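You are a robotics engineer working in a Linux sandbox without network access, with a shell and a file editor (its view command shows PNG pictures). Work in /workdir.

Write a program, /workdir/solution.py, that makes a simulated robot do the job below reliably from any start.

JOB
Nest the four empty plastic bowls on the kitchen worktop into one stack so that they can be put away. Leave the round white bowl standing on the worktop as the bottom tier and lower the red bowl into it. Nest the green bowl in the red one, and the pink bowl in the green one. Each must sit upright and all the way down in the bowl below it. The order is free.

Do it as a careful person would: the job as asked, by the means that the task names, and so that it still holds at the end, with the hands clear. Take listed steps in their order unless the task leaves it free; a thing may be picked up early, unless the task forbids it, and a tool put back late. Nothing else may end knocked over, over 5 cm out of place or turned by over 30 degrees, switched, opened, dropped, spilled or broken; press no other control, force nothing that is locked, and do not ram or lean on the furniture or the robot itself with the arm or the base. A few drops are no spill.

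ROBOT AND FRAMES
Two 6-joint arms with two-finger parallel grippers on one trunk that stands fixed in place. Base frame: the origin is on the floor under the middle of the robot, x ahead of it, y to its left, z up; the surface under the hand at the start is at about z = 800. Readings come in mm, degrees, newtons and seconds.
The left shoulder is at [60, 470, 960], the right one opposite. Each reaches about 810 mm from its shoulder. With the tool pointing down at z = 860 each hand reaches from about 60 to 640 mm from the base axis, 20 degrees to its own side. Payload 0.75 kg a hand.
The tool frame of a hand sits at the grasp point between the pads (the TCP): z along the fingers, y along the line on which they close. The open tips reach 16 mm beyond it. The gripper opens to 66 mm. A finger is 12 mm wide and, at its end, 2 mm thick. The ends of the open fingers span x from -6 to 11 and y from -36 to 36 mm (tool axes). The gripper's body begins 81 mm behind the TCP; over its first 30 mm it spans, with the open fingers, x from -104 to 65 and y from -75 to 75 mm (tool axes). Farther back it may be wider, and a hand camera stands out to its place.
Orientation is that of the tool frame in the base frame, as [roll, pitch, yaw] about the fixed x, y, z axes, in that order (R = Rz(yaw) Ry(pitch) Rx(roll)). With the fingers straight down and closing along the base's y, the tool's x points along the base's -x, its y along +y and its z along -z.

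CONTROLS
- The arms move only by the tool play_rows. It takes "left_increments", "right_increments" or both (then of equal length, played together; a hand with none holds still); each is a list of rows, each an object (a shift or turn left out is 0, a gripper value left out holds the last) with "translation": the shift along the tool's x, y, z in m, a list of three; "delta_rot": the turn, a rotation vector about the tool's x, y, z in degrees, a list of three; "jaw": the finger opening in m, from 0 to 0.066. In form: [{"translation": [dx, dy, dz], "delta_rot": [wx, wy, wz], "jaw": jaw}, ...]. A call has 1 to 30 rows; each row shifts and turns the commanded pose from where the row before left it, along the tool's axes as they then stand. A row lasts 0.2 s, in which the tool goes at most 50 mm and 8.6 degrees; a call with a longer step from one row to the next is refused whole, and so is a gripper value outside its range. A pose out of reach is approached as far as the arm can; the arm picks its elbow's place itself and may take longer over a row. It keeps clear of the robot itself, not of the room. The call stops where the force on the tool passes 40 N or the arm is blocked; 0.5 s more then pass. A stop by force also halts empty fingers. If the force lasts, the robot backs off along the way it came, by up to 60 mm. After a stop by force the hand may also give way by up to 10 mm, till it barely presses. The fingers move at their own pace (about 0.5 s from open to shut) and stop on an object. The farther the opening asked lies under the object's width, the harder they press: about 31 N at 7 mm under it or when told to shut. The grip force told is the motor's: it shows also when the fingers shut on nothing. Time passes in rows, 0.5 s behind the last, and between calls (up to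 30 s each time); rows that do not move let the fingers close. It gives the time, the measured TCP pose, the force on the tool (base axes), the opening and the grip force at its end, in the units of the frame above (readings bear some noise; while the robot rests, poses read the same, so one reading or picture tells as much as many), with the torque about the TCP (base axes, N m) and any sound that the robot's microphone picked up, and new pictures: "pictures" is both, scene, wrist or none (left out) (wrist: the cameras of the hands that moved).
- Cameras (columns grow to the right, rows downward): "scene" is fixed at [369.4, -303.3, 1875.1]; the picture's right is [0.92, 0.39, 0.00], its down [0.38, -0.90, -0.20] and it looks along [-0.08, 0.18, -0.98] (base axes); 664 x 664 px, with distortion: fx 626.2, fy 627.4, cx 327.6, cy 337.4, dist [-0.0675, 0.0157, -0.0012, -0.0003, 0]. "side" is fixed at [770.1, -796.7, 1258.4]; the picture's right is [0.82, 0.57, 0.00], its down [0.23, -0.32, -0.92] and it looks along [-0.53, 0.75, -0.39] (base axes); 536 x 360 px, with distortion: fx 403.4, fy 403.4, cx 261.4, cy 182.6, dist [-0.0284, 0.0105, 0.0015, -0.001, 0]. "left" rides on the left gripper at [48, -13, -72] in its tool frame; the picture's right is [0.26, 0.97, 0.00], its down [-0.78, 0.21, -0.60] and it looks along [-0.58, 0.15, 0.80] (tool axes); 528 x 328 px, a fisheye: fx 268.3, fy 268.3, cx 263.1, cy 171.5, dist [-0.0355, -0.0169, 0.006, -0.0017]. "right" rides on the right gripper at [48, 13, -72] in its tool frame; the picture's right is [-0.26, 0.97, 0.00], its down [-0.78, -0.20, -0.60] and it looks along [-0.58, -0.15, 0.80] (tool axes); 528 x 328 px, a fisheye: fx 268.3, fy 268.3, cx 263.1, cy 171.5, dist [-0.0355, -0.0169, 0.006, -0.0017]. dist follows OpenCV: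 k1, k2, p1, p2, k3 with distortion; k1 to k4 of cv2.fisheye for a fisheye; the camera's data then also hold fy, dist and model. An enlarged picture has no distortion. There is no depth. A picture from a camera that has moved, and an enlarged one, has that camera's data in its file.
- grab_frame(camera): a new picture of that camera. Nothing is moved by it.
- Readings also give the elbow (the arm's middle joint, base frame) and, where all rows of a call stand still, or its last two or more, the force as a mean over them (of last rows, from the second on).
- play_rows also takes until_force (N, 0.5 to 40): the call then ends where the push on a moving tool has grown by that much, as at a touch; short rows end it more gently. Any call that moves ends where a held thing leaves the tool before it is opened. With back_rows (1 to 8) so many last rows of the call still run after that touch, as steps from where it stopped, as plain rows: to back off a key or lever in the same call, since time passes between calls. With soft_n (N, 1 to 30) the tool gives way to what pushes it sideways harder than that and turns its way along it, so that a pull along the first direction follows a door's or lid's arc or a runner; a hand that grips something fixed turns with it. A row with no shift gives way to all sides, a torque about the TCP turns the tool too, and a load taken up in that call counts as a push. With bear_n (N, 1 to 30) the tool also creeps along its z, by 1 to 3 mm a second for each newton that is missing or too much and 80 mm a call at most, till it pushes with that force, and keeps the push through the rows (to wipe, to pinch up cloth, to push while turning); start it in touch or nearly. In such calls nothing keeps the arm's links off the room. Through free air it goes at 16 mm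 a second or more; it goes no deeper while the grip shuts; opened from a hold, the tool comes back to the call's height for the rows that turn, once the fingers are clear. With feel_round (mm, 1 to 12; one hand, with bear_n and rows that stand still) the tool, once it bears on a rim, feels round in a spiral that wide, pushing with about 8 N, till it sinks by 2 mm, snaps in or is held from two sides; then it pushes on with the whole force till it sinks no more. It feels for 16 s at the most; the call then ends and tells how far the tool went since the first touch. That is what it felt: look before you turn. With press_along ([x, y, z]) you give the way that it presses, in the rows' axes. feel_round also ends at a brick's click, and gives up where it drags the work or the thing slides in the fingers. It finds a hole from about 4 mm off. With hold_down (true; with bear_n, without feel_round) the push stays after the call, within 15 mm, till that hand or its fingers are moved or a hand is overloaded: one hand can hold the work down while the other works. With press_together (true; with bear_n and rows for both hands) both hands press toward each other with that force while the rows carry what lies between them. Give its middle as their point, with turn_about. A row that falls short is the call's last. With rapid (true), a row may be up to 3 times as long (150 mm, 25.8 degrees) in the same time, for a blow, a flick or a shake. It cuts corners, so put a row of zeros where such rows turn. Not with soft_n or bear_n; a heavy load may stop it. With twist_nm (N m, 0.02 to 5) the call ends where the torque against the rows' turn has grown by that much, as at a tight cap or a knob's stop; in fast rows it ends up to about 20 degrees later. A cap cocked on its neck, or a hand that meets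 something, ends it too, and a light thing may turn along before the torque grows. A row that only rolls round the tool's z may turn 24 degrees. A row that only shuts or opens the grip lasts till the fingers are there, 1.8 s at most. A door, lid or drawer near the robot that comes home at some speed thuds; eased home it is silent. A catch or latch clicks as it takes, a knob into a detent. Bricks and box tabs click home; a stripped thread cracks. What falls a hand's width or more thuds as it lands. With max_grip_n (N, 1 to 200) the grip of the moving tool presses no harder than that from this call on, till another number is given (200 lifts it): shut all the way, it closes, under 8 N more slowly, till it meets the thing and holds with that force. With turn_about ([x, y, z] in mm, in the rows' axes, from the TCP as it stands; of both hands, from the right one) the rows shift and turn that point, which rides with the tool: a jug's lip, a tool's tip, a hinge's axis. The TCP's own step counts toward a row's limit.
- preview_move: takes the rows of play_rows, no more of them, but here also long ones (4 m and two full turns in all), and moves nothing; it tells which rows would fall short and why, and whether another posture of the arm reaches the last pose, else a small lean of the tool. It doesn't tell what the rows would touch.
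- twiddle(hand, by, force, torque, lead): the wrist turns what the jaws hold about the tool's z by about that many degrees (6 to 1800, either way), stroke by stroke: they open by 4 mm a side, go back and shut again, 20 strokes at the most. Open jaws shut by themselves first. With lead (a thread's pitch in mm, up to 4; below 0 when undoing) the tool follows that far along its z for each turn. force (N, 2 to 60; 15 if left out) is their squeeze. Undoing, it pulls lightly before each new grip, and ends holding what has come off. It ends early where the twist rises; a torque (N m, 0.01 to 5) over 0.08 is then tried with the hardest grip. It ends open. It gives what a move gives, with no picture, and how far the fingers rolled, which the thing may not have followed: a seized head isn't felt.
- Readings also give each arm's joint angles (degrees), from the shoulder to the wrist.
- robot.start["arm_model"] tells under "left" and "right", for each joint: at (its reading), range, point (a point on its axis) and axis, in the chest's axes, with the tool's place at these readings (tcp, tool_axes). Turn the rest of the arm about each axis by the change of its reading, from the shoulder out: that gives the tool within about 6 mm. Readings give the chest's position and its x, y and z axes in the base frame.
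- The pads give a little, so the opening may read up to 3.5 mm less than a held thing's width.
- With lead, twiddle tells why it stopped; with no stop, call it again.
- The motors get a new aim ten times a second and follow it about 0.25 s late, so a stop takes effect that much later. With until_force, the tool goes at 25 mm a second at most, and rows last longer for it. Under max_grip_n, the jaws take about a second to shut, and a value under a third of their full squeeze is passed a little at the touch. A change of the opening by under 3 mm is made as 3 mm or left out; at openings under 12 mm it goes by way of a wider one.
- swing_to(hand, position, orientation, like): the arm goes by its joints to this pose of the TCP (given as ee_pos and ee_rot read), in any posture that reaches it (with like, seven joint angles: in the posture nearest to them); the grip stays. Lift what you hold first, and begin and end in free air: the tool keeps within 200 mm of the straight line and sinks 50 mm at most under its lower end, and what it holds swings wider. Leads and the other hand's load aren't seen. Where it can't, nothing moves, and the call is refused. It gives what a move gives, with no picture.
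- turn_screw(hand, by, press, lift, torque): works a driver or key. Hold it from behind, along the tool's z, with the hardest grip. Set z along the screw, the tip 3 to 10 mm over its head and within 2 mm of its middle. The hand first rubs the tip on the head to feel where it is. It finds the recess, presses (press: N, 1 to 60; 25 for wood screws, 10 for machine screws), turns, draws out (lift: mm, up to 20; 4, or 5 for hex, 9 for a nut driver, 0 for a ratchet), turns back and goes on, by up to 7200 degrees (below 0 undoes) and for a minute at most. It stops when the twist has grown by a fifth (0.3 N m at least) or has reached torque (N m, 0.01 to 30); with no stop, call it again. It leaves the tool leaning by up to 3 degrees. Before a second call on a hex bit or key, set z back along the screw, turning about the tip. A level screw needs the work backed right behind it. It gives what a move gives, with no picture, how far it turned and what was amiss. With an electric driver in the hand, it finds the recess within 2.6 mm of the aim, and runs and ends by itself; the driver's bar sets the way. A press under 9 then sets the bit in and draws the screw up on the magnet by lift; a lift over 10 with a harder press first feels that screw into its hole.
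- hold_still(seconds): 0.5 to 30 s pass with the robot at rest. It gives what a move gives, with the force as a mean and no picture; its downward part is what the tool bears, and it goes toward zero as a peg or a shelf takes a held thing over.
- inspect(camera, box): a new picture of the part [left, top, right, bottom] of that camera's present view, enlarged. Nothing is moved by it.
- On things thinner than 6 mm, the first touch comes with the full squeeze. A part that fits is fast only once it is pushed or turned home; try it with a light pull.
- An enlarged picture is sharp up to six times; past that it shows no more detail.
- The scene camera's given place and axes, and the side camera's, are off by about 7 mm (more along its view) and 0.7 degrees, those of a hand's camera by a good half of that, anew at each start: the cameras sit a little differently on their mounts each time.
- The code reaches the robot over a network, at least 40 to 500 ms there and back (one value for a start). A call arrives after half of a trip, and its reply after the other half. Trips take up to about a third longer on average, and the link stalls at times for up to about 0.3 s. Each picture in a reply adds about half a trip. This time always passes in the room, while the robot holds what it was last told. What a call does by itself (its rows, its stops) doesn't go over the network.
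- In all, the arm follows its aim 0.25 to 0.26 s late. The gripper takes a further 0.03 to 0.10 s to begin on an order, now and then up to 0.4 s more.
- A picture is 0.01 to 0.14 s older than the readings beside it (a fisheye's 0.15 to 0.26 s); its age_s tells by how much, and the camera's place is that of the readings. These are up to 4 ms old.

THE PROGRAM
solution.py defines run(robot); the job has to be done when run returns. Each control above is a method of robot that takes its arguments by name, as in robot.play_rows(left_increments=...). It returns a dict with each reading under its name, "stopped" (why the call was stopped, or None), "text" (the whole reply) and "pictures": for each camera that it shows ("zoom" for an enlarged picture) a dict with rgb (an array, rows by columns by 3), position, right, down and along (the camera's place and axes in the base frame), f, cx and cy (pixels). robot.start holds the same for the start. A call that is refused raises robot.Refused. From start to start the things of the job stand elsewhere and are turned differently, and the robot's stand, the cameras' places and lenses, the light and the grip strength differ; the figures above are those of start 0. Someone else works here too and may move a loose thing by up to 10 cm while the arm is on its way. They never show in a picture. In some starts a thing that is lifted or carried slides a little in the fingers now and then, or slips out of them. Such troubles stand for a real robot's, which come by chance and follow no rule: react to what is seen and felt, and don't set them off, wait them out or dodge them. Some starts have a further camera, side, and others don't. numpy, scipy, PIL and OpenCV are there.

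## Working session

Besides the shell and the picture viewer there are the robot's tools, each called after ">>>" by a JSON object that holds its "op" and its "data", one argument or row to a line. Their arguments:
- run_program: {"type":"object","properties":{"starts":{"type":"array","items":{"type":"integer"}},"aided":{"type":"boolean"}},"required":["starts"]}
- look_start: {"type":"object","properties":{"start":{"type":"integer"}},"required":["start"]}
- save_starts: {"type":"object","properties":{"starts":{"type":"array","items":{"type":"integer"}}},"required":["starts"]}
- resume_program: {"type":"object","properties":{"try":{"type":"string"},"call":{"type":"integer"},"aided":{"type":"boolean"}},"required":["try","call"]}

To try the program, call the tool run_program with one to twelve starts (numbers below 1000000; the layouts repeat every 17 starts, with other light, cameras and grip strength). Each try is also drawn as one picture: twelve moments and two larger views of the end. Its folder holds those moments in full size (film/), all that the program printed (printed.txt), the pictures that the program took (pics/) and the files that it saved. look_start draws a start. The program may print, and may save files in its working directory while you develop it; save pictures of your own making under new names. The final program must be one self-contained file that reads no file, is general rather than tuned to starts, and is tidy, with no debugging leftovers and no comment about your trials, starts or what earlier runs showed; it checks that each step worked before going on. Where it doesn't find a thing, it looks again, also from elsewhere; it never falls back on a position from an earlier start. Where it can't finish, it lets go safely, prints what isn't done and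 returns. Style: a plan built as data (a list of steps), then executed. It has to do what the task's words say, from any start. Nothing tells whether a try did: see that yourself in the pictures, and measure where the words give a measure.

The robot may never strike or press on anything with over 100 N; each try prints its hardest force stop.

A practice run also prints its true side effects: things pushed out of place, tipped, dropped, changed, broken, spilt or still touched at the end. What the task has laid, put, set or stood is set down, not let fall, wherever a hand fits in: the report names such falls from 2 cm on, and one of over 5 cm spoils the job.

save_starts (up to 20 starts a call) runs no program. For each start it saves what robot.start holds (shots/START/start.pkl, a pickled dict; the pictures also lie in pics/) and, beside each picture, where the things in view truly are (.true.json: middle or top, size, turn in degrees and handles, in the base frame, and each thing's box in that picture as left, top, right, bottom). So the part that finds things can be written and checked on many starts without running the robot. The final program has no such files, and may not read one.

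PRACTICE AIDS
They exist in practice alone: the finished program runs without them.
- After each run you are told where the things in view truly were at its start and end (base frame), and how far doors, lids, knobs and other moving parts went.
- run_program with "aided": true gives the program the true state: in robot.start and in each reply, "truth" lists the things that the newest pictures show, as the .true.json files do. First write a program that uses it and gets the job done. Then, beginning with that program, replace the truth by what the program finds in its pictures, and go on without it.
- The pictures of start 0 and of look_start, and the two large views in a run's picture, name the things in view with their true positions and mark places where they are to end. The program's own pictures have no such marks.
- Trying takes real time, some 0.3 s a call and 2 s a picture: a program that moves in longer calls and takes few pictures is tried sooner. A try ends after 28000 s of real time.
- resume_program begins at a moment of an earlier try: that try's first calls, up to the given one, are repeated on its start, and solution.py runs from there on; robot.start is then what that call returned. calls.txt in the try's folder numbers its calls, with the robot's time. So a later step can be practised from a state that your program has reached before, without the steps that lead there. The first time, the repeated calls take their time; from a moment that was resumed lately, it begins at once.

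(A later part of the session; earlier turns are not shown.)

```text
[115 171.2] base     r white sh 0.15/0.18 at [ 525.9 -146.4  876.7] n [-0.1  0.1] err [-4.1  5.6  5.5] tilt 0 rel [-0.5  3.7 10.8] true [ 4.  1. 13.]
[115 171.2] gap      5.242990664054901 [-0.5  3.7  3.3]
[115 171.2] release   | r[ 532 -152  863]t0y-47 w[ 530 -152  871]t0y-83 g[ 532 -151  864]t1y97 p[ 534 -151  884]t3y-161
[116 172.7] opened    | r[ 531 -152  864]t2y-47 w[ 530 -152  871]t0y-83 g[ 531 -152  867]t5y98 p[ 531 -152  886]t6y-161
      mv 117 r miss [-0.1 -3.4 -2.6] q3 101.0 F [14.5  0.5 -4.7] w 13.3
[117 174.8] out      [  3.3   0.9 -37.5] | r[ 532 -152  863]t0y-46 w[ 530 -152  871]t0y-83 g[ 532 -151  864]t0y99 p[ 532 -151  878]t0y-153
[117 174.8] STEP     check right pink None
      mv 118 r miss [0.7 2.7 1.8] q3 100.5 F [ 1.   0.2 -7.1] w 66.1
[119 176.5] after    r pink  sh 0.73/0.82 at [ 526.  -146.4  878.9] n [ 0.3 -0.8] err [-6.   4.6  0.7] tilt 0
[119 176.5] after    r white sh 0.47/0.55 at [ 524.4 -147.   872. ] n [ 0.2 -0.1] err [-5.6  5.   0.7] tilt 0 rel [1.7 0.6 7. ] true [2. 1. 7.]
[119 176.5] verdict  True -0.5 0.9
      mv 120 r miss [-1.8 -2.3  0.1] q3 130.6 F [10.3 -1.4  3.1] w 66.1
[121 179.9] found    None pink (array([ 543.1, -135.4,  862.5]), np.float64(0.87))
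[121 179.9] survey   pink | r[ 532 -152  863]t0y-46 w[ 530 -152  871]t0y-83 g[ 532 -151  864]t0y99 p[ 532 -151  878]t0y-153

start 6: the program ran to its end; ended at 100 s after 75 calls; force stops 0; side effects: none; picture: runs/009_start6/film.png
truly, at the start (base frame, mm): soup bowl middle [428.0, -360.0, 830.0], turned -21.0 degrees; soup bowl middle [405.0, -100.0, 836.0], turned -90.0 degrees; dessert bowl middle [399.0, 127.0, 828.0], turned 81.0 degrees; coconut bowl middle [398.0, 381.0, 831.0], turned -117.0 degrees
truly, at the end (base frame, mm): soup bowl middle [400.0, -103.0, 834.0], turned 20.0 degrees; soup bowl middle [402.0, -104.0, 836.0], turned -90.0 degrees; dessert bowl middle [400.0, -102.0, 836.0], turned 60.0 degrees; coconut bowl middle [400.0, -102.0, 848.0], turned -156.0 degrees
truly, parts that move: bike handlebar turns from -60 (shut) to 60 (open) degrees: -42 at the start, -42 to -42 on the way, -42 at the end
 0.   1.3 -1.3] q3 139.1 F [  0.8   1.8 -11.6] w 2.1
[ 60  79.4] lifted    | r[ 404 -104  863]t0y21 w[ 402 -104  871]t0y-90 g[ 404 -104  864]t0y56 p[403 400 956]t1y-105
      mv 61 l miss [ -0.3   4.5 -12.9] q3 64.3 F [-20.   -0.1  -2.5] w 2.1
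      mv 62 l miss [-0.2 -1.8 -1.8] q3 65.4 F [28.9 -0.8  1.3] w 2.1
[ 63  86.2] held     l pink  sh 0.27/0.46 at [399.1 -93.1 957.2] n [0.1 0.2] err [-1.9  1.9  0.9] tilt 1 depth 18.4 tool [13.7 60.7 22.8] [ 3.  21.5] w 2.1
[ 63  86.2] base     l white sh 0.21/0.22 at [ 400.7 -103.   873.2] n [ 0. -0.] err [-1.3  1.   1.9] tilt 0 rel [-1.5 10.  84. ] true [-1.  9. 85.]
      mv 64 l miss [-0.8  2.1  2.1] q3 66.6 F [6.2 0.4 4.5] w 2.1
      mv 65 l miss [ 0.8 -0.6 -1.1] q3 66.2 F [-24.9   0.2  -3.4] w 2.1
[ 66  89.2] held     l pink  sh 0.26/0.47 at [ 400.  -104.6  914.4] n [-0.3 -0.3] err [-2.   2.4  1.2] tilt 1 depth 18.2 tool [13.5 60.8 23. ] [ 2.9 21.5] w 2.1
[ 66  89.2] base     l white sh 0.17/0.18 at [ 402.3 -103.3  873.2] n [0. 0.] err [0.3 0.7 1.9] tilt 0 rel [-2.3 -1.3 41.3] true [ 0. -3. 42.]
      mv 67 l miss [ 0.4 -1.8  2.6] q3 68.3 F [5.4 0.2 5.6] w 2.1
      mv 68 l miss [-0.1  0.1 -1.2] q3 69.0 F [9.  0.2 5.8] w 2.1
[ 69  91.9] base     l white sh 0.17/0.18 at [ 404.  -101.   872.7] n [-0.  0.] err [2.  3.  1.4] tilt 0 rel [-1.4 -2.  10.8] true [ 1. -2. 11.]
[ 69  91.9] gap      4.0 [-1.4 -2.   3.3]
[ 69  91.9] release   | r[ 403 -105  863]t0y21 w[ 402 -104  871]t0y-90 g[ 403 -105  864]t1y58 p[ 403 -106  882]t1y-152
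[ 70  92.9] opened    | r[ 401 -104  863]t1y20 w[ 402 -104  871]t0y-90 g[ 401 -103  865]t3y57 p[ 400 -104  883]t3y-154
      mv 71 l miss [0.9 1.5 1.4] q3 71.5 F [22.2  0.7 -1.9] w 13.3
[ 71  94.7] out      [  1.5   1.4 -40.9] | r[ 400 -103  863]t0y20 w[ 402 -104  871]t0y-90 g[ 400 -102  864]t0y60 p[ 400 -102  878]t0y-156
[ 71  94.7] STEP     check left pink None
      mv 72 l miss [ 0.7 -3.3  3.7] q3 72.9 F [21.4 -1.4  1.4] w 65.8
[ 73  96.0] after    l pink  sh 0.78/0.93 at [ 397.8 -101.5  877.7] n [1.  0.8] err [-2.2  0.5 -0.6] tilt 0
[ 73  96.0] after    l white sh 0.68/0.73 at [ 399.6 -103.3  871. ] n [0.6 0.1] err [-2.4  0.7 -0.3] tilt 0 rel [-1.8  1.8  6.7] true [-2.  2.  7.]
[ 73  96.0] verdict  True -0.8 1.3
      mv 74 l miss [-1.   0.7  3.5] q3 129.5 F [12.1  0.5  3.9] w 65.8
[ 75  99.5] found    None pink (array([ 403.5, -109.8,  861.7]), np.float64(0.6))
[ 75  99.5] survey   pink | r[ 400 -103  863]t0y20 w[ 402 -104  871]t0y-90 g[ 400 -102  864]t0y60 p[ 400 -102  878]t0y-156

start 7: the program ran to its end; ended at 107 s after 75 calls; force stops 0; side effects: none; picture: runs/009_start7/film.png
truly, at the start (base frame, mm): soup bowl middle [489.0, -299.0, 830.0], turned 110.0 degrees; soup bowl middle [455.0, -100.0, 836.0], turned -90.0 degrees; dessert bowl middle [442.0, 92.0, 828.0], turned -105.0 degrees; coconut bowl middle [457.0, 291.0, 831.0], turned 94.0 degrees
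truly, at the end (base frame, mm): soup bowl middle [448.0, -104.0, 834.0], turned 131.0 degrees; soup bowl middle [449.0, -103.0, 836.0], turned -88.0 degrees; dessert bowl middle [448.0, -104.0, 836.0], turned -121.0 degrees; coconut bowl middle [448.0, -104.0, 848.0], turned 59.0 degrees
0  85.1] aside    -9.056254674840204 18.0
      mv 61 l miss [ 1.4  1.7 -1.3] q3 123.0 F [  1.5   1.6 -11.4] w 2.1
[ 61  87.2] lifted    | r[ 448 -104  863]t0y131 w[ 449 -103  871]t0y-88 g[ 448 -104  864]t0y-121 p[462 301 956]t0y100
      mv 62 l miss [ 0.3  3.7 -8.9] q3 50.0 F [-29.4   0.2  -7.4] w 2.1
      mv 63 l miss [ 0.2 -2.3 -0.8] q3 48.6 F [ -3.    0.1 -10. ] w 2.1
[ 64  93.1] held     l pink  sh 0.24/0.42 at [451.5 -95.8 951.7] n [ 1.7 -0.2] err [1.5 1.2 6.5] tilt 2 depth 10.1 tool [ 7.4 61.6 30.7] [ 1.8 21.3] w 2.1
[ 64  93.1] base     l white sh 0.19/0.19 at [ 448.4 -102.4  873.9] n [ 0. -0.] err [-0.6  0.6  2.6] tilt 0 rel [ 3.2  6.5 77.9] true [ 1.  6. 74.]
      mv 65 l miss [0.7 1.3 2.8] q3 54.2 F [6.5 0.3 6. ] w 2.1
      mv 66 l miss [-0.5  1.1 -2.2] q3 55.0 F [10.3  0.1  5.3] w 2.1
[ 67  96.3] held     l pink  sh 0.24/0.42 at [ 449.3 -101.7  913.4] n [-0.1  0.2] err [2.3 1.3 5.1] tilt 1 depth 9.0 tool [ 7.8 61.8 31.4] [ 1.8 20.9] w 2.1
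[ 67  96.3] base     l white sh 0.16/0.16 at [ 450.2 -101.5  874.1] n [ 0. -0.] err [1.2 1.5 2.8] tilt 0 rel [-0.9 -0.2 39.3] true [-2.  0. 37.]
      mv 68 l miss [ 0.9 -0.2  1.7] q3 57.0 F [ 1.9 -0.1  5.5] w 2.1
[ 69  98.2] base     l white sh 0.14/0.14 at [ 451.6 -101.4  874.1] n [-0. -0.] err [2.6 1.6 2.8] tilt 0 rel [-1.1 -1.  13.1] true [-2. -1. 10.]
[ 69  98.2] gap      4.0 [-1.1 -1.   5.6]
[ 69  98.2] release   | r[ 448 -104  863]t0y131 w[ 449 -103  871]t0y-88 g[ 448 -104  864]t0y-121 p[ 447 -104  881]t1y58
[ 70  99.5] opened    | r[ 448 -104  863]t0y131 w[ 449 -103  871]t0y-88 g[ 448 -104  864]t0y-121 p[ 448 -104  878]t0y59
      mv 71 l miss [ 1.3 -1.1  1.1] q3 60.3 F [26.7  0.8 -0.7] w 13.1
[ 71 101.3] out      [ -0.8   1.8 -40.5] | r[ 448 -104  863]t0y131 w[ 449 -103  871]t0y-88 g[ 448 -104  864]t0y-121 p[ 448 -104  878]t0y59
[ 71 101.3] STEP     check left pink None
      mv 72 l miss [-1.1  1.2  1.3] q3 62.1 F [17.4 -0.2 -1.8] w 66.0
[ 73 102.8] after    l pink  sh 0.80/0.83 at [ 447.2 -101.4  882. ] n [0.7 1.5] err [-0.8  2.6  3.7] tilt 0
[ 73 102.8] after    l white sh 0.51/0.54 at [ 447.1 -100.   875.4] n [0.4 0.2] err [-1.9  3.   4.2] tilt 0 rel [ 0.1 -1.4  6.6] true [-1. -1.  7.]
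[ 73 102.8] verdict  True -0.9 1.7
      mv 74 l miss [-0.7 -2.4  6.5] q3 129.2 F [12.2 -1.9  4.6] w 66.0
[ 75 106.7] found    None pink (array([ 456.8, -109.5,  862.4]), np.float64(0.86))
[ 75 106.7] survey   pink | r[ 448 -104  863]t0y131 w[ 449 -103  871]t0y-88 g[ 448 -104  864]t0y-121 p[ 448 -104  878]t0y59

start 8: the program ran to its end; ended at 207 s after 146 calls; force stops 0; side effects: none; picture: runs/009_start8/film.png
truly, at the start (base frame, mm): soup bowl middle [510.0, -305.0, 830.0], turned -163.0 degrees; soup bowl middle [403.0, -67.0, 836.0], turned -82.0 degrees; dessert bowl middle [389.0, 125.0, 828.0], turned -165.0 degrees; coconut bowl middle [401.0, 332.0, 831.0], turned -165.0 degrees
truly, at the end (base frame, mm): soup bowl middle [400.0, -67.0, 834.0], turned -146.0 degrees; soup bowl middle [400.0, -68.0, 836.0], turned -79.0 degrees; dessert bowl middle [400.0, -67.0, 836.0], turned 178.0 degrees; coconut bowl middle [216.0, 292.0, 31.0], turned -86.0 degrees
truly, parts that move: bike handlebar turns from -60 (shut) to 60 (open) degrees: -42 at the start, -42 to -42 on the way, -42 at the end; soap pump slides from 0 (shut) to 16 (open) mm: -0 at the start, -0 to -0 on the way, -0 at the end
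  -2.9] w 66.0
[107 149.7] found    left pink None
      mv 108 l miss [ 2.2 -4.7  0.4] q3 104.1 F [ 5.3 -0.7 -4.2] w 66.0
[109 152.2] found    left pink None
      mv 110 l miss [-2.5  0.4 -3.3] q3 105.1 F [14.6 -1.1  2.3] w 66.0
[111 154.7] found    left pink None
      mv 112 l miss [0.7 0.3 0.9] q3 104.4 F [-2.4 -0.6 -7.3] w 66.0
[113 157.3] found    left pink None
      mv 114 l miss [ 1.1  2.6 -8.6] q3 130.0 F [10.4  0.4  2.9] w 66.0
[115 161.8] found    None pink None
      mv 116 r miss [ 0.9 -1.5 -5.9] q3 103.0 F [-12.4  -0.8  -3.2] w 66.0
[117 164.5] found    right pink None
      mv 118 r miss [0.7 5.1 2.2] q3 102.6 F [ 4.1  1.4 -4.9] w 66.0
[119 167.1] found    right pink None
      mv 120 r miss [-2.8  2.1 -1.5] q3 103.4 F [ 2.4  1.5 -0.5] w 66.0
[121 169.6] found    right pink None
      mv 122 r miss [ 1.4 -1.1 -4.7] q3 103.0 F [-11.5   0.3  -1.3] w 66.0
[123 172.2] found    right pink None
      mv 124 r miss [-2.8 -4.6 -2.4] q3 129.1 F [ 9.  -1.6  2.5] w 66.0
[125 176.7] found    None pink None
[125 176.7] SETBACK  not in sight: the pink bowl | r[400 -67 863]t0y-146 w[400 -68 871]t0y-79 g[400 -67 864]t0y178 p[216 292  61]t0y-86
[126 176.7] found    None pink None
[126 176.7] found    None green (array([398.5, -49.2, 856.8]), np.float64(0.98))
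      mv 127 l miss [-1.5 -0.2 -6.1] q3 105.1 F [-12.1   0.8  -3. ] w 66.0
[128 179.8] found    left pink None
      mv 129 l miss [ 0.8 -3.6  1.9] q3 104.2 F [ 8.6 -0.5 -1.6] w 66.0
[130 182.3] found    left pink None
      mv 131 l miss [-2.5 -1.7 -3.5] q3 105.2 F [13.1 -0.7  2.8] w 66.0
[132 184.9] found    left pink None
      mv 133 l miss [0.4 0.2 0.6] q3 104.3 F [ 0.7 -0.4 -6.3] w 66.0
[134 187.4] found    left pink None
      mv 135 l miss [  0.1   4.3 -10.9] q3 130.6 F [9.1 1.6 0.9] w 66.0
[136 192.0] found    None pink None
      mv 137 r miss [ 0.9  0.6 -3.9] q3 102.6 F [-12.6  -1.1  -3.4] w 66.0
[138 194.7] found    right pink None
      mv 139 r miss [-1.4  3.1 -1.5] q3 103.2 F [13.1  0.4  0.1] w 66.0
[140 197.2] found    right pink None
      mv 141 r miss [1.1 0.2 2.1] q3 102.7 F [ 1.2  1.6 -4.5] w 66.0
[142 199.8] found    right pink None
      mv 143 r miss [-0.4 -0.1 -0.7] q3 103.2 F [-0.8 -0.1  2.9] w 66.0
[144 202.5] found    right pink None
      mv 145 r miss [ 0.1 -0.9 -0.3] q3 128.3 F [11.1 -0.8  5.7] w 66.0
[146 207.0] found    None pink None
[146 207.0] SETBACK  not in sight: the pink bowl | r[400 -67 863]t0y-146 w[400 -68 871]t0y-79 g[400 -67 864]t0y178 p[216 292  61]t0y-86

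start 9: the program ran to its end; ended at 114 s after 79 calls; force stops 0; side effects: none; picture: runs/009_start9/film.png
truly, at the start (base frame, mm): soup bowl middle [527.0, -357.0, 830.0], turned 59.0 degrees; soup bowl middle [455.0, -100.0, 836.0], turned -90.0 degrees; dessert bowl middle [450.0, 80.0, 828.0], turned -90.0 degrees; coconut bowl middle [446.0, 262.0, 831.0], turned -72.0 degrees
truly, at the end (base frame, mm): soup bowl middle [453.0, -105.0, 834.0], turned 92.0 degrees; soup bowl middle [452.0, -103.0, 836.0], turned -90.0 degrees; dessert bowl middle [453.0, -105.0, 836.0], turned -122.0 degrees; coconut bowl middle [453.0, -105.0, 848.0], turned -122.0 degrees
 [  0.4  -1.8 -10.4] w 2.2
[ 64  93.1] lifted    | r[ 453 -105  863]t0y92 w[ 452 -103  871]t0y-90 g[ 453 -105  864]t0y-121 p[440 249 957]t0y-82
      mv 65 l miss [ 1.5  6.5 -8. ] q3 37.5 F [-31.7  -0.3  -6.5] w 2.2
      mv 66 l miss [-2.5  0.9 -1.2] q3 40.6 F [36.   2.   3.5] w 2.2
[ 67  98.6] held     l pink  sh 0.30/0.55 at [ 444.5 -107.4  955.7] n [ 0.  -0.9] err [-3.5 -4.4 -4.6] tilt 1 depth 15.9 tool [-6.2 61.2 24.7] [-3.5 20.8] w 2.2
[ 67  98.6] base     l white sh 0.23/0.28 at [ 448.  -105.6  867.9] n [ 0.1 -0. ] err [-4.  -2.6 -3.3] tilt 0 rel [-3.5 -1.8 87.8] true [-4.  0. 89.]
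      mv 68 l miss [ 1.1 -4.7  7.8] q3 49.4 F [ 6.2 -0.8  4.8] w 2.2
      mv 69 l miss [-0.4 -0.3 -9.5] q3 50.0 F [-6.8 -1.3  0.3] w 2.2
      mv 70 l miss [0.  1.2 2.3] q3 50.8 F [31.4  0.4 -0.3] w 2.2
[ 71 103.4] held     l pink  sh 0.30/0.55 at [ 448.9 -104.7  913.5] n [-0.   0.2] err [-5.1 -3.7 -3.7] tilt 2 depth 16.5 tool [-6.3 61.1 24.3] [-3.5 21.1] w 2.2
[ 71 103.4] base     l white sh 0.26/0.28 at [ 447.5 -107.4  870. ] n [-0.1 -0.1] err [-4.5 -4.4 -1.3] tilt 0 rel [ 1.3  2.8 43.6] true [ 2.  2. 46.]
      mv 72 l miss [-0.1  1.8  1.4] q3 53.6 F [6.1 0.9 5.8] w 2.2
[ 73 105.3] base     l white sh 0.18/0.32 at [ 446.7 -108.2  868.5] n [ 0.1 -0. ] err [-5.3 -5.2 -2.7] tilt 0 rel [ 2.5  1.9 14.7] true [ 3.  0. 16.]
[ 73 105.3] gap      4.0 [2.5 1.9 7.2]
[ 73 105.3] release   | r[ 453 -105  863]t0y92 w[ 452 -103  871]t0y-90 g[ 453 -105  864]t0y-121 p[ 455 -103  887]t2y-118
[ 74 106.6] opened    | r[ 453 -105  863]t0y92 w[ 452 -103  871]t0y-90 g[ 453 -105  864]t0y-122 p[ 453 -105  878]t0y-122
      mv 75 l miss [ 3.  -4.4  5.4] q3 55.7 F [26.5 -0.  -1.4] w 13.2
[ 75 108.5] out      [ -4.    5.5 -43.4] | r[ 453 -105  863]t0y92 w[ 452 -103  871]t0y-90 g[ 453 -105  864]t0y-122 p[ 453 -105  878]t0y-122
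[ 75 108.5] STEP     check left pink None
      mv 76 l miss [0.1 4.1 0. ] q3 61.5 F [22.7  1.3  1.9] w 66.0
[ 77 110.1] after    l pink  sh 0.88/0.94 at [ 448.  -108.3  876.3] n [-0.2  0.2] err [-5.  -3.3 -2. ] tilt 0
[ 77 110.1] after    l white sh 0.53/0.59 at [ 447.2 -106.9  869.8] n [-0.2 -0.3] err [-4.8 -3.9 -1.4] tilt 0 rel [ 0.7 -1.4  6.5] true [ 1. -2.  7.]
[ 77 110.1] verdict  True -1.0 0.3
      mv 78 l miss [-1.6 -1.   5.8] q3 129.3 F [10.1 -1.1  3.9] w 66.0
[ 79 114.0] found    None pink (array([ 453.1, -120.2,  862.5]), np.float64(1.0))
[ 79 114.0] survey   pink | r[ 453 -105  863]t0y92 w[ 452 -103  871]t0y-90 g[ 453 -105  864]t0y-122 p[ 453 -105  878]t0y-122

start 10: the program ran to its end; ended at 109 s after 77 calls; force stops 0; side effects: none; picture: runs/009_start10/film.png
truly, at the start (base frame, mm): soup bowl middle [530.0, -306.0, 830.0], turned 13.0 degrees; soup bowl middle [526.0, -80.0, 836.0], turned 94.0 degrees; dessert bowl middle [517.0, 121.0, 828.0], turned -1.0 degrees; coconut bowl middle [502.0, 322.0, 831.0], turned -74.0 degrees; saucepan middle [232.0, -968.0, 948.0], turned -140.0 degrees; back burner knob middle [70.0, -748.0, 823.0], turned to 0.0 degrees (shut 0.0, open 160.0); rice cooker lever middle [604.0, -950.0, 868.0], slid to -0.0 (shut 0.0, open 18.0); front burner knob middle [-60.0, -748.0, 823.0], turned to 0.0 degrees (shut 0.0, open 160.0); oil bottle cap middle [750.0, -828.0, 991.0], turned -90.0 degrees
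truly, at the end (base frame, mm): soup bowl middle [521.0, -78.0, 834.0], turned 26.0 degrees; soup bowl middle [520.0, -78.0, 836.0], turned 97.0 degrees; dessert bowl middle [521.0, -78.0, 836.0], turned -11.0 degrees; coconut bowl middle [521.0, -78.0, 848.0], turned -83.0 degrees
truly, parts that move: back burner knob turns from 0 (shut) to 160 (open) degrees: 0 at the start, 0 to 0 on the way, 0 at the end; rice cooker lever slides from 0 (shut) to 18 (open) mm: -0 at the start, -0 to -0 on the way, -0 at the end; front burner knob turns from 0 (shut) to 160 (open) degrees: 0 at the start, 0 to 0 on the way, 0 at the end; bike handlebar turns from -60 (shut) to 60 (open) degrees: -42 at the start, -42 to -42 on the way, -42 at the end
0.6  0.1] q3 115.9 F [ -0.6   0.1 -11.5] w 2.2
[ 61  86.1] lifted    | r[522 -78 863]t0y26 w[520 -78 871]t0y97 g[522 -78 864]t0y-9 p[501 325 958]t1y-74
      mv 62 l miss [ 2.1  4.1 -9.5] q3 32.7 F [-34.7   2.2  -6.7] w 2.2
      mv 63 l miss [-2.9  0.1 -2.4] q3 38.5 F [38.5 -1.1  3.8] w 2.2
[ 64  92.2] held     l pink  sh 0.33/0.59 at [516.7 -70.1 954.1] n [-2.9  1.9] err [ 0.7  3.9 -3.2] tilt 3 depth 12.7 tool [ 3.8 62.3 26.9] [-0.7 20.3] w 2.2
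[ 64  92.2] base     l white sh 0.25/0.25 at [518.9 -74.  869.1] n [0.1 0.1] err [-1.1  4.  -2.2] tilt 0 rel [-2.2  3.9 85. ] true [-4.  4. 86.]
      mv 65 l miss [ 2.  -4.   5.7] q3 36.3 F [-10.5   0.4   0.6] w 2.2
      mv 66 l miss [-2.1  0.7 -9. ] q3 38.2 F [-31.4  -0.4  -5.1] w 2.2
      mv 67 l miss [2.  1.4 7. ] q3 35.5 F [-13.8   0.7  -6.4] w 2.2
      mv 68 l miss [-1.5  1.4 -4.6] q3 38.2 F [39.7  0.2  0.7] w 2.2
[ 69  97.8] held     l pink  sh 0.35/0.58 at [518.8 -71.6 906.9] n [-0.1  0.3] err [ 1.8  3.4 -3.3] tilt 0 depth 13.6 tool [ 3.7 62.1 26.4] [-0.7 20.6] w 2.2
[ 69  97.8] base     l white sh 0.22/0.22 at [520.7 -74.1 869. ] n [ 0. -0.] err [ 0.7  3.9 -2.2] tilt 0 rel [-1.9  2.5 37.9] true [-3.  3. 39.]
      mv 70 l miss [-0.1 -1.3  0.7] q3 39.1 F [-19.    0.9   0.9] w 2.2
[ 71  99.7] base     l white sh 0.23/0.23 at [521.3 -74.5 868.3] n [0.1 0. ] err [ 1.3  3.5 -3. ] tilt 0 rel [-1.7 -0.3 13. ] true [-2.  0. 14.]
[ 71  99.7] gap      4.0 [-1.7 -0.3  5.5]
[ 71  99.7] release   | r[521 -78 863]t0y26 w[520 -78 871]t0y97 g[520 -79 865]t1y-10 p[518 -78 885]t0y-88
[ 72 100.7] opened    | r[521 -78 863]t0y26 w[520 -78 871]t0y97 g[521 -78 864]t0y-11 p[521 -78 878]t0y-83
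      mv 73 l miss [2.  0.9 3.4] q3 42.6 F [31.9  0.4  1.3] w 13.2
[ 73 102.5] out      [  0.1   3.3 -42.3] | r[521 -78 863]t0y26 w[520 -78 871]t0y97 g[521 -78 864]t0y-11 p[521 -78 878]t0y-83
[ 73 102.5] STEP     check left pink None
      mv 74 l miss [ 0.9 -0.6  3. ] q3 50.2 F [29.6 -0.3  2.8] w 66.0
[ 75 104.3] after    l pink  sh 0.83/0.90 at [521.2 -73.5 877.7] n [-0.4  1.2] err [ 0.2  4.5 -0.6] tilt 0
[ 75 104.3] after    l white sh 0.53/0.57 at [520.4 -73.4 870.7] n [0.3 0. ] err [ 0.4  4.6 -0.5] tilt 0 rel [ 0.7 -0.1  6.9] true [1. 0. 7.]
[ 75 104.3] verdict  True -0.6 1.3
      mv 76 l miss [-1.2 -1.3  4.2] q3 128.6 F [12.6  1.9  4. ] w 66.0
[ 77 108.4] found    None pink (array([516.7, -67.6, 863.4]), np.float64(1.0))
[ 77 108.4] survey   pink | r[521 -78 863]t0y26 w[520 -78 871]t0y97 g[521 -78 864]t0y-11 p[521 -78 878]t0y-83

start 12: the program ran to its end; ended at 181 s after 117 calls; force stops 0; side effects: none; picture: runs/009_start12/film.png
truly, at the start (base frame, mm): soup bowl middle [555.0, -281.0, 830.0], turned -86.0 degrees; soup bowl middle [557.0, -81.0, 836.0], turned 85.0 degrees; dessert bowl middle [508.0, 131.0, 828.0], turned -92.0 degrees; coconut bowl middle [495.0, 388.0, 831.0], turned -162.0 degrees; saucepan middle [232.0, -968.0, 948.0], turned -140.0 degrees; back burner knob middle [70.0, -748.0, 823.0], turned to 0.0 degrees (shut 0.0, open 160.0); rice cooker lever middle [603.0, -950.0, 868.0], slid to -0.0 (shut 0.0, open 18.0); oil bottle cap middle [750.0, -828.0, 991.0], turned -90.0 degrees; front burner knob middle [-60.0, -748.0, 823.0], turned to 0.0 degrees (shut 0.0, open 160.0)
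truly, at the end (base frame, mm): soup bowl middle [556.0, -85.0, 834.0], turned -55.0 degrees; soup bowl middle [554.0, -85.0, 836.0], turned 85.0 degrees; dessert bowl middle [556.0, -85.0, 836.0], turned -89.0 degrees; coconut bowl middle [556.0, -85.0, 848.0], turned 163.0 degrees
truly, parts that move: back burner knob turns from 0 (shut) to 160 (open) degrees: 0 at the start, 0 to 0 on the way, 0 at the end; rice cooker lever slides from 0 (shut) to 18 (open) mm: -0 at the start, -0 to -0 on the way, -0 at the end; front burner knob turns from 0 (shut) to 160 (open) degrees: 0 at the start, 0 to 0 on the way, 0 at the end; bike handlebar turns from -60 (shut) to 60 (open) degrees: -42 at the start, -42 to -42 on the way, -42 at the end
-0.8] tilt 1 depth 18.1 tool [  1.6 -62.3  21.4] [ -1.9 -20.2] w 4.1
[103 159.6] STEP     nest right pink None
[103 159.6] aside    15.689297246258299 2.637997457576389
      mv 104 r miss [0.  3.5 4.4] q3 37.7 F [24.8 -0.9  0.3] w 3.8
[104 161.9] lifted    | r[556 -85 863]t0y-55 w[554 -85 871]t0y85 g[556 -85 864]t0y-89 p[495  93 962]t2y164
      mv 105 r miss [ 1.4  1.1 -3.7] q3 68.3 F [20.2 -0.6 -2. ] w 3.8
[106 164.8] held     r pink  sh 0.27/0.57 at [552.3 -88.7 953.2] n [-0.2  0.3] err [-0.7 -3.7  2. ] tilt 2 depth 17.7 tool [ -0.5 -61.9  22.6] [ -3.1 -20.7] w 3.8
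[106 164.8] base     r white sh 0.25/0.25 at [556.2 -87.6 873.1] n [-0.2  0. ] err [ 2.2 -2.6  1.8] tilt 0 rel [-3.9 -1.1 80.2] true [-1.  0. 80.]
      mv 107 r miss [-2.2 -2.2  1.3] q3 71.1 F [ 4.5 -0.2  4.9] w 3.8
      mv 108 r miss [-0.3 -2.6 -0.6] q3 71.2 F [ 4.5 -1.6  5.8] w 3.8
[109 168.3] held     r pink  sh 0.26/0.57 at [557.7 -89.8 914.7] n [-0.2 -0.1] err [-0.3 -3.8  1.5] tilt 2 depth 17.1 tool [ -0.5 -62.   23. ] [ -3.3 -20.6] w 3.8
[109 168.3] base     r white sh 0.23/0.23 at [555.1 -88.1 873.5] n [-0.1 -0. ] err [ 1.1 -3.1  2.3] tilt 0 rel [ 2.6 -1.7 41.2] true [ 4. -1. 42.]
      mv 110 r miss [-1.3  0.8  2.3] q3 74.7 F [ 6.1 -1.3  5.1] w 3.8
[111 170.4] base     r white sh 0.26/0.26 at [554.2 -89.  874.9] n [-0.1 -0.1] err [ 0.2 -4.   3.7] tilt 0 rel [-0.4  0.6 12.8] true [-1.  0. 15.]
[111 170.4] gap      4.0 [-0.4  0.6  5.3]
[111 170.4] release   | r[556 -85 863]t0y-55 w[554 -85 871]t0y85 g[556 -85 864]t0y-89 p[553 -85 886]t2y167
[112 172.3] opened    | r[556 -85 863]t0y-55 w[554 -85 871]t0y85 g[556 -85 864]t0y-89 p[556 -85 878]t0y163
      mv 113 r miss [ 2.7  3.1 -0.1] q3 74.9 F [16.7 -0.2 -3.9] w 13.0
[113 174.2] out      [ -2.   -3.2 -38.5] | r[556 -85 863]t0y-55 w[554 -85 871]t0y85 g[556 -85 864]t0y-89 p[556 -85 878]t0y163
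[113 174.2] STEP     check right pink None
      mv 114 r miss [-0.7 -1.6  2.2] q3 82.5 F [20.4 -1.5  1. ] w 65.9
[115 176.4] after    r pink  sh 0.84/0.95 at [556.9 -89.2 877.1] n [-2.1 -1. ] err [ 0.9 -4.2 -1.2] tilt 0
[115 176.4] after    r white sh 0.46/0.56 at [555.3 -90.4 871. ] n [-0.5  0.2] err [ 1.3 -5.4 -0.2] tilt 0 rel [1.6 1.1 6. ] true [2. 0. 7.]
[115 176.4] verdict  True -1.5 2.3
      mv 116 r miss [1.2 2.8 4.5] q3 127.1 F [12.3 -1.7  3.6] w 65.9
[117 180.1] found    None pink (array([563.7, -92.2, 861.6]), np.float64(0.76))
[117 180.1] survey   pink | r[556 -85 863]t0y-55 w[554 -85 871]t0y85 g[556 -85 864]t0y-89 p[556 -85 878]t0y163

start 13: the program ran to its end; ended at 208 s after 154 calls; force stops 0; side effects: none; picture: runs/009_start13/film.png
truly, at the start (base frame, mm): soup bowl middle [465.0, -334.0, 830.0], turned -178.0 degrees; soup bowl middle [455.0, -150.0, 836.0], turned -90.0 degrees; dessert bowl middle [450.0, 30.0, 828.0], turned -90.0 degrees; coconut bowl middle [449.0, 266.0, 831.0], turned -53.0 degrees
truly, at the end (base frame, mm): soup bowl middle [452.0, -152.0, 834.0], turned -165.0 degrees; soup bowl middle [450.0, -152.0, 836.0], turned -89.0 degrees; dessert bowl middle [451.0, -155.0, 840.0], turned -84.0 degrees; coconut bowl middle [-225.0, 397.0, 31.0], turned -51.0 degrees
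truly, parts that move: bike handlebar turns from -60 (shut) to 60 (open) degrees: -42 at the start, -42 to -42 on the way, -42 at the end; soap pump slides from 0 (shut) to 16 (open) mm: -0 at the start, -0 to -0 on the way, -0 at the end
    left pink None
      mv 116 l miss [-1.  -5.   0.2] q3 106.4 F [ 6.  -1.  -4.3] w 66.0
[117 155.3] found    left pink None
      mv 118 l miss [-0.1 -0.6 -2.4] q3 106.2 F [-8.  -0.3 -2. ] w 66.0
[119 157.8] found    left pink None
      mv 120 l miss [ 1.  -0.  -0.2] q3 105.7 F [ 1.3  0.1 -7.9] w 66.0
[121 160.3] found    left pink None
      mv 122 l miss [ 0.2  1.6 -7.3] q3 131.0 F [11.6  2.   3.9] w 66.0
[123 164.7] found    None pink None
      mv 124 r miss [-1.  -0.1 -5.3] q3 104.2 F [-12.8  -1.1  -2.4] w 65.8
[125 167.2] found    right pink None
      mv 126 r miss [0.4 4.1 2.9] q3 103.8 F [ 7.8  0.6 -1. ] w 65.8
[127 169.7] found    right pink None
      mv 128 r miss [-1.6  3.4 -4.1] q3 105.1 F [3.3 0.4 7.1] w 65.8
[129 172.2] found    right pink None
      mv 130 r miss [ 0.5 -0.5  1.4] q3 104.0 F [-9.9  1.4 -1.2] w 65.8
[131 174.6] found    right pink None
      mv 132 r miss [-2.3 -4.9 -7.7] q3 130.5 F [10.6 -2.   2.1] w 65.8
[133 179.1] found    None pink None
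[133 179.1] SETBACK  not in sight: the pink bowl | r[ 452 -152  863]t0y-165 w[ 450 -152  871]t0y-89 g[ 451 -155  868]t5y-84 p[-225  397   61]t0y-51
[134 179.1] found    None pink None
[134 179.1] found    None green (array([ 452.6, -166.7,  856.5]), np.float64(1.0))
      mv 135 l miss [ 0.2 -0.2 -4.9] q3 106.3 F [-13.8  -0.1  -4. ] w 66.0
[136 181.9] found    left pink None
      mv 137 l miss [-0.8 -4.9  3.4] q3 105.8 F [ 7.7  0.1 -2.3] w 66.0
[138 184.3] found    left pink None
      mv 139 l miss [-1.2 -2.6 -9.5] q3 106.4 F [ 5.7 -0.3  6.7] w 66.0
[140 186.8] found    left pink None
      mv 141 l miss [-0.4  2.   3.5] q3 106.1 F [-1.9 -0.7 -8.5] w 66.0
[142 189.2] found    left pink None
      mv 143 l miss [  1.1   6.4 -10.2] q3 131.6 F [11.7  2.3  3.7] w 66.0
[144 193.7] found    None pink None
      mv 145 r miss [-1.5  2.8 -5.6] q3 104.3 F [-13.2  -1.6  -2.1] w 65.8
[146 196.2] found    right pink None
      mv 147 r miss [ 3.2  1.3 -1.2] q3 103.8 F [ 2.4  0.1 -6.4] w 65.8
[148 198.6] found    right pink None
      mv 149 r miss [-1.1  1.  -1.6] q3 104.4 F [12.5  1.7  1.7] w 65.8
[150 201.1] found    right pink None
      mv 151 r miss [-0.8 -0.6 -0.2] q3 104.2 F [ 0.7  1.7 -6.2] w 65.8
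[152 203.6] found    right pink None
      mv 153 r miss [ 0.8 -4.4 -6.8] q3 129.8 F [11.3 -1.7  3.2] w 65.8
[154 208.1] found    None pink None
[154 208.1] SETBACK  not in sight: the pink bowl | r[ 452 -152  863]t0y-165 w[ 450 -152  871]t0y-89 g[ 451 -155  868]t5y-84 p[-225  397   61]t0y-51

start 39: the program ran to its end; ended at 273 s after 159 calls; force stops 0; side effects: none; picture: runs/009_start39/film.png
truly, at the start (base frame, mm): soup bowl middle [536.0, -328.0, 830.0], turned -94.0 degrees; soup bowl middle [455.0, -100.0, 836.0], turned -90.0 degrees; dessert bowl middle [450.0, 80.0, 828.0], turned -90.0 degrees; coconut bowl middle [453.0, 275.0, 831.0], turned -80.0 degrees
truly, at the end (base frame, mm): soup bowl middle [447.0, -97.0, 834.0], turned -59.0 degrees; soup bowl middle [448.0, -99.0, 836.0], turned -91.0 degrees; dessert bowl middle [447.0, -97.0, 836.0], turned -66.0 degrees; coconut bowl middle [447.0, -97.0, 848.0], turned -102.0 degrees
fted    | r[ 454 -102  863]t0y-55 w[ 452 -101  871]t0y-89 g[ 453 -102  865]t0y-64 p[450 274 957]t0y-82
      mv 144 l miss [-1.2  3.9 -5.3] q3 46.1 F [-31.8   1.1  -6.8] w 2.1
      mv 145 l miss [ 1.1 -1.5  5.8] q3 44.2 F [-10.3  -1.   -9.4] w 2.1
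      mv 146 l miss [-0.8 -0.3 -5. ] q3 46.0 F [32.9 -0.2  3.7] w 2.1
[147 254.1] held     l pink  sh 0.33/0.56 at [454.1 -99.  953.5] n [ 0.3 -0.9] err [ 0.1 -2.   1.3] tilt 1 depth 16.2 tool [-0.3 61.8 24.3] [-0.5 21.1] w 2.1
[147 254.1] base     l white sh 0.23/0.24 at [ 450.  -101.9  872.8] n [ 0. -0.] err [-2.  -0.9  1.6] tilt 0 rel [ 4.1  2.8 80.7] true [ 2.  4. 81.]
      mv 148 l miss [-1.1  2.9 -5. ] q3 54.6 F [24.2  0.1  1.9] w 2.1
      mv 149 l miss [ 1.  -0.   0.5] q3 53.8 F [-2.9 -0.1 -9.7] w 2.1
[150 258.1] held     l pink  sh 0.33/0.56 at [ 450.8 -102.8  915.6] n [-0.2  0.3] err [ 0.8 -0.8  1.3] tilt 0 depth 15.6 tool [-0.2 61.9 24.7] [-0.7 20.9] w 2.1
[150 258.1] base     l white sh 0.20/0.21 at [ 451.2 -101.7  873. ] n [-0.  0.] err [-0.8 -0.7  1.7] tilt 0 rel [-0.4 -1.1 42.6] true [-2. -1. 43.]
      mv 151 l miss [ 2.3 -0.9  3. ] q3 56.2 F [ 5.  -0.4  5.2] w 2.1
      mv 152 l miss [-0.2 -0.1 -2. ] q3 57.1 F [20.2 -0.3  2.7] w 2.1
[153 262.0] base     l white sh 0.22/0.26 at [ 452.  -102.3  872.6] n [0. 0.] err [ 0.  -1.3  1.3] tilt 0 rel [-1.   0.7  9.8] true [-1.  1. 10.]
[153 262.0] gap      4.0 [-1.   0.7  2.3]
[153 262.0] release   | r[ 451 -101  863]t1y-58 w[ 452 -101  871]t0y-89 g[ 451 -101  865]t1y-65 p[ 451 -100  881]t0y-104
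[154 263.8] opened    | r[449 -99 865]t3y-59 w[449 -99 872]t3y-90 g[448 -99 866]t3y-66 p[449 -98 883]t2y-105
      mv 155 l miss [-0.4  1.   3.1] q3 60.2 F [26.6  0.8 -1.1] w 13.3
[155 265.9] out      [  1.    0.9 -43. ] | r[447 -97 863]t0y-59 w[448 -99 871]t0y-91 g[447 -97 864]t0y-66 p[447 -97 878]t1y-102
[155 265.9] STEP     check left pink None
      mv 156 l miss [ 0.2 -2.1  1. ] q3 62.0 F [25.8 -0.9  1.8] w 65.5
[157 267.6] after    l pink  sh 0.80/0.84 at [446.9 -96.3 880.4] n [ 1.3 -0.9] err [-0.1  0.7  2.2] tilt 1
[157 267.6] after    l white sh 0.70/0.74 at [447.5 -97.7 873.5] n [ 0.4 -0.2] err [-0.5  1.3  2.2] tilt 0 rel [-0.6  1.4  6.9] true [-1.  2.  7.]
[157 267.6] verdict  True -0.6 1.6
      mv 158 l miss [-1.4  0.4  5.8] q3 129.2 F [13.  -0.9  4.9] w 65.5
[159 272.1] found    None pink (array([ 464.4, -109.8,  862.8]), np.float64(1.0))
[159 272.1] survey   pink | r[447 -97 863]t0y-59 w[448 -99 871]t0y-91 g[447 -97 864]t0y-66 p[447 -97 878]t1y-102
```

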